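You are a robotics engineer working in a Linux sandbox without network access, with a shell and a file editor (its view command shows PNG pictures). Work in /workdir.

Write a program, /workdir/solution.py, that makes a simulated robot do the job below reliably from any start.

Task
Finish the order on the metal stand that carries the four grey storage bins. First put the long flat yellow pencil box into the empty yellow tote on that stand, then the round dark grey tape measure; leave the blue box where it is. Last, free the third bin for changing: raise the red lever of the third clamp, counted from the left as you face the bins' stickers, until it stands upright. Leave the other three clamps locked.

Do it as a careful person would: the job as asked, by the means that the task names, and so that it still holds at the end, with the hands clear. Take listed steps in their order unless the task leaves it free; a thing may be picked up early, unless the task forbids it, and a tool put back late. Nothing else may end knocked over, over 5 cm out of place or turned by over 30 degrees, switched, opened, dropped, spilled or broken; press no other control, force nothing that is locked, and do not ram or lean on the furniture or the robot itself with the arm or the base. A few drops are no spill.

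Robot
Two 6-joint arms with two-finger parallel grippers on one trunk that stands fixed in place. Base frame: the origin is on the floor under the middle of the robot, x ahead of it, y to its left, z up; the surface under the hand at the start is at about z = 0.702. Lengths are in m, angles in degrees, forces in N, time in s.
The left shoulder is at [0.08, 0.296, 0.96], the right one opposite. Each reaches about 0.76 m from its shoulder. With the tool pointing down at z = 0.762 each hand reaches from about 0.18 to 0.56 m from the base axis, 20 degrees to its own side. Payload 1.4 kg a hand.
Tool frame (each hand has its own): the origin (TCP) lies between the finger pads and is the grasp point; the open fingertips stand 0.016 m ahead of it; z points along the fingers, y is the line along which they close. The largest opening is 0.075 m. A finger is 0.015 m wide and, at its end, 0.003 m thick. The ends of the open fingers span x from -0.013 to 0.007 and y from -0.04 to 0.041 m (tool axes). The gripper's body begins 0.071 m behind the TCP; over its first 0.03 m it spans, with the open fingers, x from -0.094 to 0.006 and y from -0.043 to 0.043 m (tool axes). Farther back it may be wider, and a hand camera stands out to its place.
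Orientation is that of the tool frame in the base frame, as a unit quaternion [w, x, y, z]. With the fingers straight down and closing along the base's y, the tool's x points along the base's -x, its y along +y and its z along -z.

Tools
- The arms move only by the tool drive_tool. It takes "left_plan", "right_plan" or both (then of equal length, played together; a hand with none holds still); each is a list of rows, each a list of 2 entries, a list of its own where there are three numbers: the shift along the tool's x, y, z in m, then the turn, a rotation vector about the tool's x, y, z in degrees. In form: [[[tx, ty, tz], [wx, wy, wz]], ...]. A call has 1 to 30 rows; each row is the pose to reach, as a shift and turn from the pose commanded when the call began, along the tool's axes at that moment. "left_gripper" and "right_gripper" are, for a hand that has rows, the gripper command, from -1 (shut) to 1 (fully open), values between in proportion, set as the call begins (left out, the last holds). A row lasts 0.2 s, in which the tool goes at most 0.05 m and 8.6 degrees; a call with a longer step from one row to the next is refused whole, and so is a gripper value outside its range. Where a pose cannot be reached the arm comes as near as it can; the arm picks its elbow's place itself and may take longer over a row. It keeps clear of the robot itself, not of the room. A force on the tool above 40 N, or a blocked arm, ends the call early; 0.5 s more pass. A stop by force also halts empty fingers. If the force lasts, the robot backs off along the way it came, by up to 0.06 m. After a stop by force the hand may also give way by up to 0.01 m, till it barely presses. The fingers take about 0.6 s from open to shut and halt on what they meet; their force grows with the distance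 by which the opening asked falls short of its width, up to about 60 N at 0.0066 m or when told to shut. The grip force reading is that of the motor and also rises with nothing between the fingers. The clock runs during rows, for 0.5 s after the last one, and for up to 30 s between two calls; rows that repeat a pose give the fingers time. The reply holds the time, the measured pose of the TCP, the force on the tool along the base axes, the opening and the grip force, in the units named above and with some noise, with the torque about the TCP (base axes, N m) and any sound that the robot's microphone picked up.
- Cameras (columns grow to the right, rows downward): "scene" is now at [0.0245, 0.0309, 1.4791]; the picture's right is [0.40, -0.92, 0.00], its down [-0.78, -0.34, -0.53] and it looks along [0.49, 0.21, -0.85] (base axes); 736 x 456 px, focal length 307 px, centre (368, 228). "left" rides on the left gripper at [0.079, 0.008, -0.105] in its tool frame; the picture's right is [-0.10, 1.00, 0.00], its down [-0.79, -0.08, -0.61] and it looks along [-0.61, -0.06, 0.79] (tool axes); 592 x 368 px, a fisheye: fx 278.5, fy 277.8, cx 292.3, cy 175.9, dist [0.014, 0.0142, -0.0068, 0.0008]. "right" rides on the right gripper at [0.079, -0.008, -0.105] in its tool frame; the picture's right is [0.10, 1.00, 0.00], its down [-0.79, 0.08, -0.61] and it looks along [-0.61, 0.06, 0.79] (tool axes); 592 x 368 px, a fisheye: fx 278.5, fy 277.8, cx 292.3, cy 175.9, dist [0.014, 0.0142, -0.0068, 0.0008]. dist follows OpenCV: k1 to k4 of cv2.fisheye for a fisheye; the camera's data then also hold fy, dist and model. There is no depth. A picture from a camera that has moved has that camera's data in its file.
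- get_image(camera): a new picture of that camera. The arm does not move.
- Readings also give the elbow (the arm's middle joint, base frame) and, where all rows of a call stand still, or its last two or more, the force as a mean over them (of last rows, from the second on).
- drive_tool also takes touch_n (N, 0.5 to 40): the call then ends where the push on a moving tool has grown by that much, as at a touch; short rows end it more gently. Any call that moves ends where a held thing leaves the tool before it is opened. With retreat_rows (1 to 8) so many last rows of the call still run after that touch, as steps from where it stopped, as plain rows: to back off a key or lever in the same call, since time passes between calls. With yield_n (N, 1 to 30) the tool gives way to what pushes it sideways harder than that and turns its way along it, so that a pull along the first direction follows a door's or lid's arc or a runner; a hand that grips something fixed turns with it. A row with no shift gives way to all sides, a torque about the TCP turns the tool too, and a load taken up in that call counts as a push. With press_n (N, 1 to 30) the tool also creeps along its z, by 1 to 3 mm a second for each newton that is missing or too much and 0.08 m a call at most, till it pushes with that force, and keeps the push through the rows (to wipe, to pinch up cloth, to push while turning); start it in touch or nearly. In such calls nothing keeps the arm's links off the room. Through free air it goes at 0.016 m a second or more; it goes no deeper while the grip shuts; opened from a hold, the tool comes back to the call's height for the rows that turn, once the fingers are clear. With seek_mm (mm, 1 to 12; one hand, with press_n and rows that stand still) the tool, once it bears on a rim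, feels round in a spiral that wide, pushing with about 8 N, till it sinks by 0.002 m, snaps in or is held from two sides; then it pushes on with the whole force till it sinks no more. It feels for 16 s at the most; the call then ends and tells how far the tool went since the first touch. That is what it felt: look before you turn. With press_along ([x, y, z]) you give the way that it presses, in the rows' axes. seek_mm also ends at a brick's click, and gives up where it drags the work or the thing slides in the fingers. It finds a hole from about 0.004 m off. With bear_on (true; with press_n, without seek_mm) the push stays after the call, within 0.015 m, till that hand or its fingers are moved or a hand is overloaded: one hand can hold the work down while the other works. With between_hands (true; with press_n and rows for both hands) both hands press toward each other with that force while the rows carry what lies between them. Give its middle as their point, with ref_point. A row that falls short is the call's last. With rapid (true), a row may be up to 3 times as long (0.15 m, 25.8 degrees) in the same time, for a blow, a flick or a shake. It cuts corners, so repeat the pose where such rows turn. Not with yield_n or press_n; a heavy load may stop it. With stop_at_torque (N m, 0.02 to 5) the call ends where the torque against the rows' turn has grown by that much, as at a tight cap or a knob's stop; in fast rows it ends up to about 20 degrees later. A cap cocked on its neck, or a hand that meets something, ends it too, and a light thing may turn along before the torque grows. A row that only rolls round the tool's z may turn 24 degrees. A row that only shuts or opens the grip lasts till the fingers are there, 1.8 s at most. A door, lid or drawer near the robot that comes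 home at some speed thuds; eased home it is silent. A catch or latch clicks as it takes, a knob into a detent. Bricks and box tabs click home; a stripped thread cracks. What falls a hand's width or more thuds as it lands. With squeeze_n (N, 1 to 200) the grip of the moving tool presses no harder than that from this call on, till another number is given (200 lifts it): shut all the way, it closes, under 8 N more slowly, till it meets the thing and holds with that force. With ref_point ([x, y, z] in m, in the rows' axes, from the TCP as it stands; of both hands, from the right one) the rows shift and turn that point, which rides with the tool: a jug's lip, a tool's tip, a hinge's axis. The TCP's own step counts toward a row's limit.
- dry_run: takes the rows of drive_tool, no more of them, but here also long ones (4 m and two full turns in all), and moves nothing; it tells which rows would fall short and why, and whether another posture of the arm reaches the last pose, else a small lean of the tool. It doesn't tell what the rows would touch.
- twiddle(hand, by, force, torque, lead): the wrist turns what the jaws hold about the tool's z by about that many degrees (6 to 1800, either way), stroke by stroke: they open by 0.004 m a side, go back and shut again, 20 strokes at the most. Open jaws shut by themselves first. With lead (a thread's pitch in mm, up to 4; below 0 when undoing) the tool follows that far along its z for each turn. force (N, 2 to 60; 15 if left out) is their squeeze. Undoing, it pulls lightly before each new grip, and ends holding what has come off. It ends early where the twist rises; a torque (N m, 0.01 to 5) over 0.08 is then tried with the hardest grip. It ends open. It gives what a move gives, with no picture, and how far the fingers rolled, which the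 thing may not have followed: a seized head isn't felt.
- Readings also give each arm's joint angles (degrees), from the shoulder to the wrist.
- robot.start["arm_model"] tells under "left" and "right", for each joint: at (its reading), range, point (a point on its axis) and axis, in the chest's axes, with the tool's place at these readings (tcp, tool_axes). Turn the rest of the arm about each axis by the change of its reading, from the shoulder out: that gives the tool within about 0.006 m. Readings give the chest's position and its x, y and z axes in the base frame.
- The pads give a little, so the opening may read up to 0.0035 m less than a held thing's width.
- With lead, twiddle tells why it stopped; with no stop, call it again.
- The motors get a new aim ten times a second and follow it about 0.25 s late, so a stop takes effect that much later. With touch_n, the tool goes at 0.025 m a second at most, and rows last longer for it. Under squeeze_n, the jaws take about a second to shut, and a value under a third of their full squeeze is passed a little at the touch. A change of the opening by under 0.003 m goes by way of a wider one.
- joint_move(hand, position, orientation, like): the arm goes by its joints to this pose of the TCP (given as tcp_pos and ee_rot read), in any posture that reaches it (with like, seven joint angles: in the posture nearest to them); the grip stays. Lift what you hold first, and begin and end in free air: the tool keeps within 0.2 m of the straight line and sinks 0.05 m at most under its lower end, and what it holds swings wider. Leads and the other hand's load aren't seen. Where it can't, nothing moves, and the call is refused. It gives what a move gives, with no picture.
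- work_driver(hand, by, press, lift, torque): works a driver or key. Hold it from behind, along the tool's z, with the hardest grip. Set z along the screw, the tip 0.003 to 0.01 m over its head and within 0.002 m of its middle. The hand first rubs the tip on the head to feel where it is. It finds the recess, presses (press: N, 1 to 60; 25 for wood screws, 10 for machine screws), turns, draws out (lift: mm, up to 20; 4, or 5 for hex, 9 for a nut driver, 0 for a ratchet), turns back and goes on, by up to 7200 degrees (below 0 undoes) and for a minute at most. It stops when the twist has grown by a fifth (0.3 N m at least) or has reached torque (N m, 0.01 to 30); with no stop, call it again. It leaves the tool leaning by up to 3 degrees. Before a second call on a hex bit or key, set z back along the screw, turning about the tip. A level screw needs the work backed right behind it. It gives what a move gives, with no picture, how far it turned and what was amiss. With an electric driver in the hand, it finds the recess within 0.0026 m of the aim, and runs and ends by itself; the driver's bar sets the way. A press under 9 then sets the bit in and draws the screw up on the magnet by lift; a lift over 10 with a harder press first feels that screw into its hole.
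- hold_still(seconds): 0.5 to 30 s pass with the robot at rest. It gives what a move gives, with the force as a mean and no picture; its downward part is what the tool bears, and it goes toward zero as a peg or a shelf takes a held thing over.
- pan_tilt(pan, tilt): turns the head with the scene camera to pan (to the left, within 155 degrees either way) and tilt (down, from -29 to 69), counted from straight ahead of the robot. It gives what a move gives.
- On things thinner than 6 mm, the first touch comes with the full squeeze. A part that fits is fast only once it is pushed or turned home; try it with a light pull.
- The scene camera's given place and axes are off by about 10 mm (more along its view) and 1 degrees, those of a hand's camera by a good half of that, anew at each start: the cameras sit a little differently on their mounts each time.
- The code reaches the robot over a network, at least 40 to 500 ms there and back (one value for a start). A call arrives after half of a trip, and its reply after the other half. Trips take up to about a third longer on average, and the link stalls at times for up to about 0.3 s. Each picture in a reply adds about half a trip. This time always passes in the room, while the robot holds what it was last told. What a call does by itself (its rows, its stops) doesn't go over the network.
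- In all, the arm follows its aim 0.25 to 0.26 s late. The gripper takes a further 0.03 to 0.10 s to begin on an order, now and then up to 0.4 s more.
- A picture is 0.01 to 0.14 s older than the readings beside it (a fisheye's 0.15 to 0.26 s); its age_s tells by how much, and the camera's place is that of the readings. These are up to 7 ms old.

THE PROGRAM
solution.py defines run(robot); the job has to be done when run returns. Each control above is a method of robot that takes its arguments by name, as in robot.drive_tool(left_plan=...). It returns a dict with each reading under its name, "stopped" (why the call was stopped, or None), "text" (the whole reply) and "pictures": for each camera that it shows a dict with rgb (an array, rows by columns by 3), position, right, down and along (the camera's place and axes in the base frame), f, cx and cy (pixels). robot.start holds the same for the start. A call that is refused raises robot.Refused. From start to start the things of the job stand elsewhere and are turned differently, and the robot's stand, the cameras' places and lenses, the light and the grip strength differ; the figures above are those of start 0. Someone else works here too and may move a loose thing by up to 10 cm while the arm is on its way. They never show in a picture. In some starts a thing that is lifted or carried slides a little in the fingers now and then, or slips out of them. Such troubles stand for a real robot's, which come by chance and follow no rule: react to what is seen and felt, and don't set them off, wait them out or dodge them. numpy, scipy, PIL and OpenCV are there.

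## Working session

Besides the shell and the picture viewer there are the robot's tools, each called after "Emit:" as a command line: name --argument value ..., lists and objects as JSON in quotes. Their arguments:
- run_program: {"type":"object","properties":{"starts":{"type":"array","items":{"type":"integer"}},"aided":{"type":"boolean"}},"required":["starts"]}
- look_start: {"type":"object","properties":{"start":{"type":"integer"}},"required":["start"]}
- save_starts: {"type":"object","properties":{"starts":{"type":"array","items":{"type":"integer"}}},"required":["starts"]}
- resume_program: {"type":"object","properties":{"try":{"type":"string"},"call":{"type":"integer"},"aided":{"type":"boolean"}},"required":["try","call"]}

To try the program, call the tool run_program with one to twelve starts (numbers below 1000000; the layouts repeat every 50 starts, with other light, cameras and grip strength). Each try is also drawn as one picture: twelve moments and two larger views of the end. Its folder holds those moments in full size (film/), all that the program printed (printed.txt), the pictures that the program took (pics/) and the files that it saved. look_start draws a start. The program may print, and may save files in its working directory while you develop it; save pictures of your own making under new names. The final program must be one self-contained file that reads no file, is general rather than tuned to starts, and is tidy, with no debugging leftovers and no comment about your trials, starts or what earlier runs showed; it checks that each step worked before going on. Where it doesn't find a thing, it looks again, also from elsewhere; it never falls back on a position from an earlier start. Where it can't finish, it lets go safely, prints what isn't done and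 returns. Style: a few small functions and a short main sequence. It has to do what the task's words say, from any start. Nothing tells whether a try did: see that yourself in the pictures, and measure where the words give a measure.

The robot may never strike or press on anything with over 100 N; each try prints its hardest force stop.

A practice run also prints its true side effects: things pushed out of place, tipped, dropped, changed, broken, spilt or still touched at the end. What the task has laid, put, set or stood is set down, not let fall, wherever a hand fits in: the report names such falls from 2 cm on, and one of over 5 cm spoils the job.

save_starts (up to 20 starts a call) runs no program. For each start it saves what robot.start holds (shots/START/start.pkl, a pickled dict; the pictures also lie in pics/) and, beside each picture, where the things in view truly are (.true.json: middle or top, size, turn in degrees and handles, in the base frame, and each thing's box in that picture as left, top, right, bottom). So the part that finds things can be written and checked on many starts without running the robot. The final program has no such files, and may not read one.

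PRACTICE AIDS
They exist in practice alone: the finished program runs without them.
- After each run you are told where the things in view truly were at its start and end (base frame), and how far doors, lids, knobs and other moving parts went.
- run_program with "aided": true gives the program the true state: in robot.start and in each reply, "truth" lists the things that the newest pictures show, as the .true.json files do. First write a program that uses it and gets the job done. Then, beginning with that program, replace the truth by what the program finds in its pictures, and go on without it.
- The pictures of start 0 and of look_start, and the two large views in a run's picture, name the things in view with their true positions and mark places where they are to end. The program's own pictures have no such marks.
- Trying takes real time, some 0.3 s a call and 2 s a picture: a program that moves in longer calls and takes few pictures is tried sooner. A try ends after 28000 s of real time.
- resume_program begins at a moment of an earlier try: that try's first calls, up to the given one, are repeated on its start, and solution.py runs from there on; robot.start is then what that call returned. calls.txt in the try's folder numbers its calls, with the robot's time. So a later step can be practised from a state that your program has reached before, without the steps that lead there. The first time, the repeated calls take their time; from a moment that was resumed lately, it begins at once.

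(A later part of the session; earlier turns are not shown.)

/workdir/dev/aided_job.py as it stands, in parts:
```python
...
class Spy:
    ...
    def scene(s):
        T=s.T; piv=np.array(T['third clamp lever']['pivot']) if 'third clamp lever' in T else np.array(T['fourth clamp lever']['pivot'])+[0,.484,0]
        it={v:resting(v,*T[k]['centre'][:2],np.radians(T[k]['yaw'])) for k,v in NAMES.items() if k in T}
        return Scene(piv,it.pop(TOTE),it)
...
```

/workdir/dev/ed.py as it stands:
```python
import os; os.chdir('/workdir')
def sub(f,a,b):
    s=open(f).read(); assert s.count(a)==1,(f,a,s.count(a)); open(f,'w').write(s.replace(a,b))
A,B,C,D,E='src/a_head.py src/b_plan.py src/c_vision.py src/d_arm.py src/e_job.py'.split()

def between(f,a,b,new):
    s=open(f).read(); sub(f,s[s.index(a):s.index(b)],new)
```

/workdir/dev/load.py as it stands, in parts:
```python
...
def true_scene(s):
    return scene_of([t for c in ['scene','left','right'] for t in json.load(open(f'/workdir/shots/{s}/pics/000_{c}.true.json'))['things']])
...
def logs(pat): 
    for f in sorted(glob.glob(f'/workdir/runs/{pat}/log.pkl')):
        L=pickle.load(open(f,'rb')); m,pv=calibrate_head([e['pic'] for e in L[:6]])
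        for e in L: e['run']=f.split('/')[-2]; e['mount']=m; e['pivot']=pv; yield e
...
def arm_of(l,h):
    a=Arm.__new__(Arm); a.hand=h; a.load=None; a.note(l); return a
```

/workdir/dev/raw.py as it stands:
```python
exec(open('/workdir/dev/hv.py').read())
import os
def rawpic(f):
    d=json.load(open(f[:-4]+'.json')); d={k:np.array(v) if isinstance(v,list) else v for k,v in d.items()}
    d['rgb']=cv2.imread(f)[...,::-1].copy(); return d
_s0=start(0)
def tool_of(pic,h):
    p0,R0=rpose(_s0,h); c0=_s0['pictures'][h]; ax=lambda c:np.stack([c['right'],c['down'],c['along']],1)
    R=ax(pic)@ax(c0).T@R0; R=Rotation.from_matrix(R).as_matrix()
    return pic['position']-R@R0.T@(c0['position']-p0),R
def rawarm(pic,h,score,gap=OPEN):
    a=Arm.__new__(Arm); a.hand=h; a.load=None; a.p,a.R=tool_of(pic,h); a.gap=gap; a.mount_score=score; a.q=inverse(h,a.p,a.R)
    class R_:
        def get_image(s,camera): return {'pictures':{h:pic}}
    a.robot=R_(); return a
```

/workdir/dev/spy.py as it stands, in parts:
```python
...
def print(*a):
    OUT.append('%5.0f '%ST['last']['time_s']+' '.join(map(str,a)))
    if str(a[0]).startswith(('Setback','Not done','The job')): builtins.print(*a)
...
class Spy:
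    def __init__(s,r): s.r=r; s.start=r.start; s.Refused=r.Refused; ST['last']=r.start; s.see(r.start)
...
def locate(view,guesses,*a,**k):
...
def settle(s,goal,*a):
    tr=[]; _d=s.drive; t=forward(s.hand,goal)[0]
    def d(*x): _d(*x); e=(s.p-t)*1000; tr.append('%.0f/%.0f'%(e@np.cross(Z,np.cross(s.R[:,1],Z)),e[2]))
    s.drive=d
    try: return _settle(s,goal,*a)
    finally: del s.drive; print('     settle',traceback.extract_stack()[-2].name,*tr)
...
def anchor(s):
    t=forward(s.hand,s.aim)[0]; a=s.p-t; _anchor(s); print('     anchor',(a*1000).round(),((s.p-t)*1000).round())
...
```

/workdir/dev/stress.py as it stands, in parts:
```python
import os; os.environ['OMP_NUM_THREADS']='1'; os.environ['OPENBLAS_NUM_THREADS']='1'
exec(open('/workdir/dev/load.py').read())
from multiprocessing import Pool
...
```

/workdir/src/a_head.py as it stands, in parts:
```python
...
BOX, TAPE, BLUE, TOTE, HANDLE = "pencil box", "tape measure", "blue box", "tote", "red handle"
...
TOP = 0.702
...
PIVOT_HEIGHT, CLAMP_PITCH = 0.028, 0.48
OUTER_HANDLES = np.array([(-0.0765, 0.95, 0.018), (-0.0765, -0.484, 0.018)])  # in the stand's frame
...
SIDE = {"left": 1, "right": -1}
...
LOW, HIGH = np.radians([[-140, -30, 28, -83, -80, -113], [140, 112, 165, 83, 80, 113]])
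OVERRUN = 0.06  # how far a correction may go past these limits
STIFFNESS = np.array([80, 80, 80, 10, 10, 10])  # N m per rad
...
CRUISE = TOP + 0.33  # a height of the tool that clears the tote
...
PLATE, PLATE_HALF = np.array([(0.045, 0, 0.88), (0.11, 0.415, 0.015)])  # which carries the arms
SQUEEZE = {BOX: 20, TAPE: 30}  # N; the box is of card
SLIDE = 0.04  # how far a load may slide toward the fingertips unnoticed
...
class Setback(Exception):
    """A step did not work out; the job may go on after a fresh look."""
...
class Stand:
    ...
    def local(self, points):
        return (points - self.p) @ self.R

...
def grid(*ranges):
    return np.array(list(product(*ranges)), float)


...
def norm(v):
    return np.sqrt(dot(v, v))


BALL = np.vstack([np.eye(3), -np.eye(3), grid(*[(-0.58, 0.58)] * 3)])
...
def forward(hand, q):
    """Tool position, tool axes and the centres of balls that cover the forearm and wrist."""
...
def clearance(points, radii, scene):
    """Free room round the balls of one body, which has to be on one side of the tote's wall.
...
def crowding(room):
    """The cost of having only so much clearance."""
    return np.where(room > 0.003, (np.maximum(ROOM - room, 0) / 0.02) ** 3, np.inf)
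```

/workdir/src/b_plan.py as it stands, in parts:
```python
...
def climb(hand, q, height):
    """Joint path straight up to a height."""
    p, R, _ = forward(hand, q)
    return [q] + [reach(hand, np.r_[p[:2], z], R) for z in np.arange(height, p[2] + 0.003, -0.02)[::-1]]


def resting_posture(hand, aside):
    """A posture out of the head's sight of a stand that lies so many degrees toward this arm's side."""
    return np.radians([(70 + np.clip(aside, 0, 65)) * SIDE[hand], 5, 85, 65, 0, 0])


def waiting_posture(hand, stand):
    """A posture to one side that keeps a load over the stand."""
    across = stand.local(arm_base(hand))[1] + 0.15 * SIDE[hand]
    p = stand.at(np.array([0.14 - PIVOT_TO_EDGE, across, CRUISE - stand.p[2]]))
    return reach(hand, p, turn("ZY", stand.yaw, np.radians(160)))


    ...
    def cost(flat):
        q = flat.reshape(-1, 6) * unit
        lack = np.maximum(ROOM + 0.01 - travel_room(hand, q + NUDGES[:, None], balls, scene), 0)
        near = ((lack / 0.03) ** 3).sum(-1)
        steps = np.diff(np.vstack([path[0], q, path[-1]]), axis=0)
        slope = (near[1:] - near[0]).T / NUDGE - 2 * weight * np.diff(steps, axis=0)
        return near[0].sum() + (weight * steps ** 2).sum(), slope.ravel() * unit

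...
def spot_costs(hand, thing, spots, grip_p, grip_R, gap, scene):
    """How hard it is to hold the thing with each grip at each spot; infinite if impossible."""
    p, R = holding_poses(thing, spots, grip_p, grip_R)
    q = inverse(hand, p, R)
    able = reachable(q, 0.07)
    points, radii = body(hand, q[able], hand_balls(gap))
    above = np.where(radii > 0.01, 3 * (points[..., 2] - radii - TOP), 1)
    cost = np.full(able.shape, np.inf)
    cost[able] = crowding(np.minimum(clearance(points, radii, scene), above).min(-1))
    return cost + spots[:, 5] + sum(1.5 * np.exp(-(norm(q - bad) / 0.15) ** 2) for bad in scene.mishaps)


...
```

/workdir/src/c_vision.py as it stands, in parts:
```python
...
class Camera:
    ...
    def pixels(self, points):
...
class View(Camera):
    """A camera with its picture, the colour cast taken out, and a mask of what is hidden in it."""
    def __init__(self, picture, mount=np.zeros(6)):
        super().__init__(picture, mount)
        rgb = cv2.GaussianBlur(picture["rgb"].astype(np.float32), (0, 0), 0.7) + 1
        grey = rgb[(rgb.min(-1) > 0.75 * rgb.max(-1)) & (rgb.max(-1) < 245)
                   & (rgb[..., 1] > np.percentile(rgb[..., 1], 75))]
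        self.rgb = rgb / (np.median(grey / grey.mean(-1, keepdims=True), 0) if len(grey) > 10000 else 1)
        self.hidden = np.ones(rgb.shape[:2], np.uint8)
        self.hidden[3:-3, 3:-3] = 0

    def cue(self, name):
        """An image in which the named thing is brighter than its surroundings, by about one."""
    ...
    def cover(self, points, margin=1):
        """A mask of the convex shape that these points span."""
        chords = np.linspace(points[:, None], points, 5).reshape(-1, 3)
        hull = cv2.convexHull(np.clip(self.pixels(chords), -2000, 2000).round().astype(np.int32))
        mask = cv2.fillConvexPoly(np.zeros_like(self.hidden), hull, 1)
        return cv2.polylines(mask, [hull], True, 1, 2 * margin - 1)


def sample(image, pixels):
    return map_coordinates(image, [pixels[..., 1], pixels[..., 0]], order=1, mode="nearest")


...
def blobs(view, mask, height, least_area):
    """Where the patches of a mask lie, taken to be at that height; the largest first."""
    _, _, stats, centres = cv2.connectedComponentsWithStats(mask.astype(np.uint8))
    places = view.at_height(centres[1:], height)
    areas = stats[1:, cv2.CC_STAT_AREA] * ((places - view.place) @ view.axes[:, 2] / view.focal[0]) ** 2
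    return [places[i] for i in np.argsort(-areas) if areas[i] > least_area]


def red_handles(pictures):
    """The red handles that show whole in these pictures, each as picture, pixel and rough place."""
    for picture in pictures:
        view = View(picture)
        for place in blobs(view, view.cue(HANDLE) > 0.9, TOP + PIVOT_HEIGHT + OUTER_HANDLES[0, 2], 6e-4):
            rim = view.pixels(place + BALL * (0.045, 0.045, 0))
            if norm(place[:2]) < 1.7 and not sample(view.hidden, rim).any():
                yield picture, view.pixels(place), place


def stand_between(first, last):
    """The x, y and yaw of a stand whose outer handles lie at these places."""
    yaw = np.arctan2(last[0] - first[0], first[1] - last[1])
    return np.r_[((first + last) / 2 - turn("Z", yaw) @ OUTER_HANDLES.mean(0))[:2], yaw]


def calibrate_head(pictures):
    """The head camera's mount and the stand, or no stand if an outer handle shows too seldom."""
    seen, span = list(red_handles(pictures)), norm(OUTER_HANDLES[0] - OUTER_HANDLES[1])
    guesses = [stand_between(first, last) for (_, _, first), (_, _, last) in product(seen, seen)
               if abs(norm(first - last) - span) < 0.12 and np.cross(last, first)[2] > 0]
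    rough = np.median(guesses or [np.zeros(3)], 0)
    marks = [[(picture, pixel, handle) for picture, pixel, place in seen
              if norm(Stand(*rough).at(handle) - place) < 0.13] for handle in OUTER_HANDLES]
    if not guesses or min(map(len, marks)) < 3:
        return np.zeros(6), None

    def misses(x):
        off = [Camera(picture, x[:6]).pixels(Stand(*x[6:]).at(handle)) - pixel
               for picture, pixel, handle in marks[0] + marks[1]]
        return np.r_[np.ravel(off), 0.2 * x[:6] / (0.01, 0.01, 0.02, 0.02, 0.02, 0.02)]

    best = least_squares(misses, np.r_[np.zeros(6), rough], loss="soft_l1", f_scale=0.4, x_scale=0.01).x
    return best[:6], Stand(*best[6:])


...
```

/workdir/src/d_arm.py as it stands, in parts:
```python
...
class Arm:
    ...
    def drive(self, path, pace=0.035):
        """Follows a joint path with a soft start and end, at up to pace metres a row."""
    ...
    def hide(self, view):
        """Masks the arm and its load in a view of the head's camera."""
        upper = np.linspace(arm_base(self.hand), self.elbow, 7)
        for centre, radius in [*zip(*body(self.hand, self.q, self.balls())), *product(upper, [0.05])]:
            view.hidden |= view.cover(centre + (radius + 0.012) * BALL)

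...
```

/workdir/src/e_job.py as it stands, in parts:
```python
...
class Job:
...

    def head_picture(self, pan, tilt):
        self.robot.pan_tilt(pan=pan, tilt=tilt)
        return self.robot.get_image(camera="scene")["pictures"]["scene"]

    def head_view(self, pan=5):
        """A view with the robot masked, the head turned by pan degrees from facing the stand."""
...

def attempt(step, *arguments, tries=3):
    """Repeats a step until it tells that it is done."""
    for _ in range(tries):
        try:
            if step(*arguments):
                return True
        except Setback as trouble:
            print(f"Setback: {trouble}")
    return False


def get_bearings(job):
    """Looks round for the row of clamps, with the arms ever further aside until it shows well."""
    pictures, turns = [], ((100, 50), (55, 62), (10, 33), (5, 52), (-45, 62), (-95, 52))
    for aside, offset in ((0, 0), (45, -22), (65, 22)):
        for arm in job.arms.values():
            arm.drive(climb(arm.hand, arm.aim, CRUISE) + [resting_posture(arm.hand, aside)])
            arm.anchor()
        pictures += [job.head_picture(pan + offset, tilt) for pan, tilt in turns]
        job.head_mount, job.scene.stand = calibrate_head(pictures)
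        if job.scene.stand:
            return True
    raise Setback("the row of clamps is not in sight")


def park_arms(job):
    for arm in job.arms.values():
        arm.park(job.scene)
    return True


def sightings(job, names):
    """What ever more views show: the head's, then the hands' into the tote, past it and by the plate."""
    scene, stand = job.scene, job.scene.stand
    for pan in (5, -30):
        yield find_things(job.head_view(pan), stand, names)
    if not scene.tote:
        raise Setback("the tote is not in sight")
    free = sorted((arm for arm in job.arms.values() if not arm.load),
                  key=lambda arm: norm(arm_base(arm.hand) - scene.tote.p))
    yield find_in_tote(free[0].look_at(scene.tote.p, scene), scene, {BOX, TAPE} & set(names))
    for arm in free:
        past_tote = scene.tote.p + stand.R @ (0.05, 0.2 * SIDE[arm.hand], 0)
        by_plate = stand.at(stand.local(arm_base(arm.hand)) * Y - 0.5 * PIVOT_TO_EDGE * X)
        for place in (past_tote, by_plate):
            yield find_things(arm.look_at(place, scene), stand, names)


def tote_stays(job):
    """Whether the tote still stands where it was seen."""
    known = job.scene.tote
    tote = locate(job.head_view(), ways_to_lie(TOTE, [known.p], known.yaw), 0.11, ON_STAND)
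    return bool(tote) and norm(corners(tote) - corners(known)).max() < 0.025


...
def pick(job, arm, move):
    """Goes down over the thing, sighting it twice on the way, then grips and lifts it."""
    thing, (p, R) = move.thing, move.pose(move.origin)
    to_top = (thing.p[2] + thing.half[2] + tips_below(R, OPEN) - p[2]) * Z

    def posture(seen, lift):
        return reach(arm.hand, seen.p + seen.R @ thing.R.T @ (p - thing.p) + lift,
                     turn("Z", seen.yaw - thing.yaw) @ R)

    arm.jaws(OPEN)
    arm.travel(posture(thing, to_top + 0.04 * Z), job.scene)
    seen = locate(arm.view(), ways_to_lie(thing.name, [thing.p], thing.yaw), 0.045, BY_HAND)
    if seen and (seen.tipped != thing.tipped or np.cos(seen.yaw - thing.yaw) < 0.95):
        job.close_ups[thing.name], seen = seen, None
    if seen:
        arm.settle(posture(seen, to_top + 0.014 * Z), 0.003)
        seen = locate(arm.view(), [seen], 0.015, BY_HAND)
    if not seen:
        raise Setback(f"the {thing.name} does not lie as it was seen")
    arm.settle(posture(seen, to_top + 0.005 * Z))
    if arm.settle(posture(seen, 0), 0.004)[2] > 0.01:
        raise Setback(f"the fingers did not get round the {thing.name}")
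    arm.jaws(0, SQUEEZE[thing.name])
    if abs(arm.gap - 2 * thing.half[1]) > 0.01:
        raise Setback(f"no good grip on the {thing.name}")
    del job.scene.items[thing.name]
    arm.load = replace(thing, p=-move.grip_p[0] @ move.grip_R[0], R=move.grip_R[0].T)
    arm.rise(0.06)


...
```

```bash
cd /workdir; python - <<'EOF'
exec(open('/workdir/dev/ed.py').read())
sub(A,'''SQUEEZE = {BOX: 20, TAPE: 30}''','''SQUEEZE = {BOX: 24, TAPE: 40}''')
sub(A,'''OVERRUN = 0.06''','''STRETCHED = np.radians(45)  # with the elbow straighter than this, the arm is unsteady
OVERRUN = 0.06''')
sub(B,'''    cost[able] = crowding(np.minimum(clearance(points, radii, scene), above).min(-1))
''','''    cost[able] = crowding(np.minimum(clearance(points, radii, scene), above).min(-1))
    cost += (np.maximum(STRETCHED - q[..., 2], 0) / 0.12) ** 2
''')
sub(C,'''        super().__init__(picture, mount)
''','''        super().__init__(picture, mount)
        self.picture = picture
''')
between(C,'def red_handles','def stand_between','''def red_handles(views):
    """The red handles that show whole in these views, each as picture, pixel and rough place."""
    for view in views:
        for place in blobs(view, view.cue(HANDLE) > 0.9, TOP + PIVOT_HEIGHT + OUTER_HANDLES[0, 2], 6e-4):
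            rim = view.pixels(place + BALL * (0.04, 0.04, 0))
            if norm(place[:2]) < 1.7 and not sample(view.hidden, rim).any():
                yield view.picture, view.pixels(place), place


''')
sub(C,'def calibrate_head(pictures):','def calibrate_head(views):')
sub(C,'list(red_handles(pictures))','list(red_handles(views))')
between(E,'    def head_picture','def attempt','''    def head_view(self, pan, tilt):
        """A picture of the head's camera, the robot itself masked."""
        self.robot.pan_tilt(pan=float(pan), tilt=tilt)
        view = View(self.robot.get_image(camera="scene")["pictures"]["scene"], self.head_mount)
        view.hidden |= view.cover(PLATE + PLATE_HALF * grid((-1, 1), (-1, 1), (-1, 1)), 3)
        for arm in self.arms.values():
            arm.hide(view)
        return view

    def stand_view(self, pan=5):
        return self.head_view(np.degrees(self.scene.stand.yaw) + pan, 52)


''')
sub(E,'job.head_view(pan), stand','job.stand_view(pan), stand')
sub(E,'locate(job.head_view(),','locate(job.stand_view(),')
between(E,'def get_bearings','def park_arms','''def get_bearings(job):
    """Looks round for the row of clamps: with the arms swung aside, then if need be leaning ahead."""
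    views, turns = [], ((100, 50), (55, 62), (10, 33), (5, 52), (-45, 62), (-95, 52))
    for offset in (0, -22, 22):
        for arm in job.arms.values():
            posture = np.radians([0, 24, 55, 78, 0, 0]) if offset else resting_posture(arm.hand, 0)
            arm.drive(climb(arm.hand, arm.aim, CRUISE) + [posture])
            arm.anchor()
        views += [job.head_view(pan + offset, tilt) for pan, tilt in turns]
        job.head_mount, job.scene.stand = calibrate_head(views)
        if job.scene.stand:
            return True
    raise Setback("the row of clamps is not in sight")


''')
sub(E,'''    arm.settle(posture(seen, to_top + 0.005 * Z))
''','''    for above_top in (0.005, -0.003):
        arm.settle(posture(seen, to_top + above_top * Z))
''')
sub('dev/load.py',"calibrate_head([e['pic'] for e in L[:6]])","calibrate_head([masked(e) for e in L if e['tag'].startswith('get_bear')])")
open('dev/load.py','a').write('''
def masked(e,mount=np.zeros(6)):
    v=View(e['pic'],mount); v.hidden|=v.cover(PLATE + PLATE_HALF * grid((-1, 1), (-1, 1), (-1, 1)), 3)
    for h in SIDE: arm_of(e['last'],h).hide(v)
    return v
''')
open('dev/spy.py','a').write('''
_cal=calibrate_head
def calibrate_head(v):
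    m,s=_cal(v); print('CAL',len(v),s and ((s.p-ST['T']['third clamp lever']['pivot'])*1000).round(1),s and round(np.degrees(s.yaw),2)); return m,s
''')
EOF
cat > /tmp/e.py <<'EOF'
exec(open('/workdir/dev/raw.py').read())
print(forward('right',np.radians([0,24,55,78,0,0]))[0],forward('right',resting_posture('right',0))[0])
for s in (0,2,41,44):
    S=true_scene(s)
    for h in SIDE: q=waiting_posture(h,S.stand); print(s,h,np.degrees(q).round(),forward(h,q)[0])
from collections import Counter
c=Counter(); E=[]
for f in sorted(glob.glob('/workdir/runs/0[123]*/log.pkl')):
    L=pickle.load(open(f,'rb'))[:6]; S=true_scene(int(f.split('start')[1].split('/')[0])%50); V=[masked(e) for e in L]
    y=np.array([S.stand.local(x[2])[1] for x in red_handles(V)]); c[int((y>.8).sum()),int((y<-.3).sum())]+=1
    m,s=calibrate_head(V)
    if s: E.append([*(s.p-S.stand.p)[:2]*1000,np.degrees(s.yaw-S.stand.yaw)])
print(c,np.abs(E).max(0))
EOF
python /tmp/e.py; python dev/stress.py 0 50 | sed 's/([^)]*)//g' | cut -d' ' -f1-9 | paste - - 
```

```text
[ 0.47  -0.3    1.068] [ 0.18  -0.629  1.047]
0 left [19. 43. 33. 82. -6. 18.] [0.51  0.45  1.032]
0 right [-19.  43.  33.  82.   6. -18.] [ 0.51  -0.45   1.032]
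2 left [19. 43. 33. 82. -6. 18.] [0.51  0.45  1.032]
2 right [-19.  43.  33.  82.   6. -18.] [ 0.51  -0.45   1.032]
41 left [24. 17. 72. 72. -8. 23.] [0.41  0.45  1.032]
41 right [-24.  17.  72.  72.   8. -23.] [ 0.41  -0.45   1.032]
44 left [-31.  54.  31.  39.  -5.  13.] [ 0.611 -0.039  1.032]
44 right [-83. -10. 101.  73.  12. -37.] [ 0.099 -0.551  1.032]
Counter({(4, 4): 61, (4, 3): 3, (4, 1): 3, (3, 4): 1}) [2.391 3.263 0.135]
50 ok of 50	0 ok tr0 pr7 pl2 tr5 tl1 Lr9 0.025
1 ok pr6 pl2 tl4 Lr8 0.02 back edge	2 ok tr0 pr7 pl4 tr6 tl1 Lr9 0.015
3 ok pr6 pl3 tl2 Lr8 0.025 carry0.8t edge	4 ok pr7 tr6 tl1 Lr10 0.01 carry0.8p edge
5 ok pr5 pl2 tr4 tl1 Lr8 0.025 carry0.8t	6 ok pr8 pl3 tl3 Lr8 -0.025 carry0.8p edge
7 ok pr6 pl3 tl1 Lr7 0.029 carry1.0p edge	8 ok pr7 pl2 tr4 tl1 Lr8 -0.003 carry1.0p
9 ok pr8 pl5 tl2 Lr8 0.024 carry1.0p edge	10 ok pr11 pl4 tl2 Lr9 0.017 carry0.8p edge
11 ok pr6 pl2 tr4 tl1 Lr8 0.015 carry0.8t	12 ok tr0 pr7 pl4 tr5 tl2 Lr9 0.024
13 ok pr5 pl2 tr4 tl1 Lr8 0.025 carry0.8t	14 ok pr6 pl3 tl1 Lr8 0.023 carry0.8p edge
15 ok pr5 pl2 tr4 tl1 Lr8 0.025 carry0.8t	16 ok pr15 pl7 tr7 tl4 Lr12 0.025 carry0.8t
17 ok pr5 pl2 tr4 tl1 Lr8 0.025 carry0.8t	18 ok pr8 pl4 tr5 tl1 Lr9 0.019 carry0.8p
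19 ok pl6 tr12 tl3 Lr9 0.009 carry0.8t edge	20 ok pr6 pl3 tl2 Lr8 -0.021 carry0.8p edge
21 ok pr14 pl10 tr7 tl4 Lr9 -0.005 carry0.8p	22 ok pr5 pl2 tr5 tl1 Lr8 0.021 app
23 ok pr6 pl2 tl1 Lr9 0.015 carry0.8t edge	24 ok pr4 tr6 Lr15 0.015 carry0.8t edge 0.086
25 ok pr6 pl2 tr4 tl1 Lr8 0.025 carry0.8t	26 ok pr12 pl4 tr6 tl3 Lr9 -0.013 carry1.0p
27 ok tr1 pr7 pl3 tr5 tl1 Lr9 0.019	28 ok pr2 tr6 tl1 Lr8 -0.011 carry0.8t edge
29 ok pr5 pl2 tr4 tl1 Lr8 0.025 carry0.8t	30 ok pr9 pl4 tl2 Lr10 0.025 carry0.8t edge
31 ok pl5 tr6 tl2 Lr12 0.019 carry1.0p edge	32 ok pr8 tl1 Lr8 0.003 carry0.8p edge 0.098
33 ok pl3 tl1 Lr8 0.01 carry1.0p edge 0.111	34 ok tr1 pr8 pl4 tr5 tl2 Lr9 0.025
35 ok tr2 pr9 pl5 tr6 tl3 Lr10 -0.011	36 ok pr9 pl4 tr6 tl3 Lr10 0.001 carry1.0p
37 ok pr7 pl3 tr4 tl1 Lr8 0.019 carry0.8p	38 ok pr5 pl2 tr7 tl1 Lr8 -0.025 carry0.8p
39 ok pr8 pl4 tr4 tl1 Lr9 0.019 carry0.8p	40 ok pr5 tr4 tl1 Lr8 0.019 carry0.8p edge
41 ok pr3 tl6 Lr8 0.011 carry0.8t edge 0.095	42 ok pr6 pl3 tr5 tl2 Lr8 0.009 carry0.8t
43 ok pr5 pl2 tr4 tl1 Lr8 0.015 carry0.8t	44 ok pr5 tr1 Lr9 0.015 carry0.8t edge 0.065
45 ok pr8 tl4 Lr8 0.022 back edge 0.077	46 ok pl3 tl1 Lr8 0.023 carry0.8p edge 0.04
47 ok pr8 pl4 tr4 tl1 Lr10 0.023 app	48 ok pr6 tr3 Lr9 0.009 carry0.8t edge 0.125
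49 ok pr2 tr3 Lr9 0.029 back edge 0.104	
```

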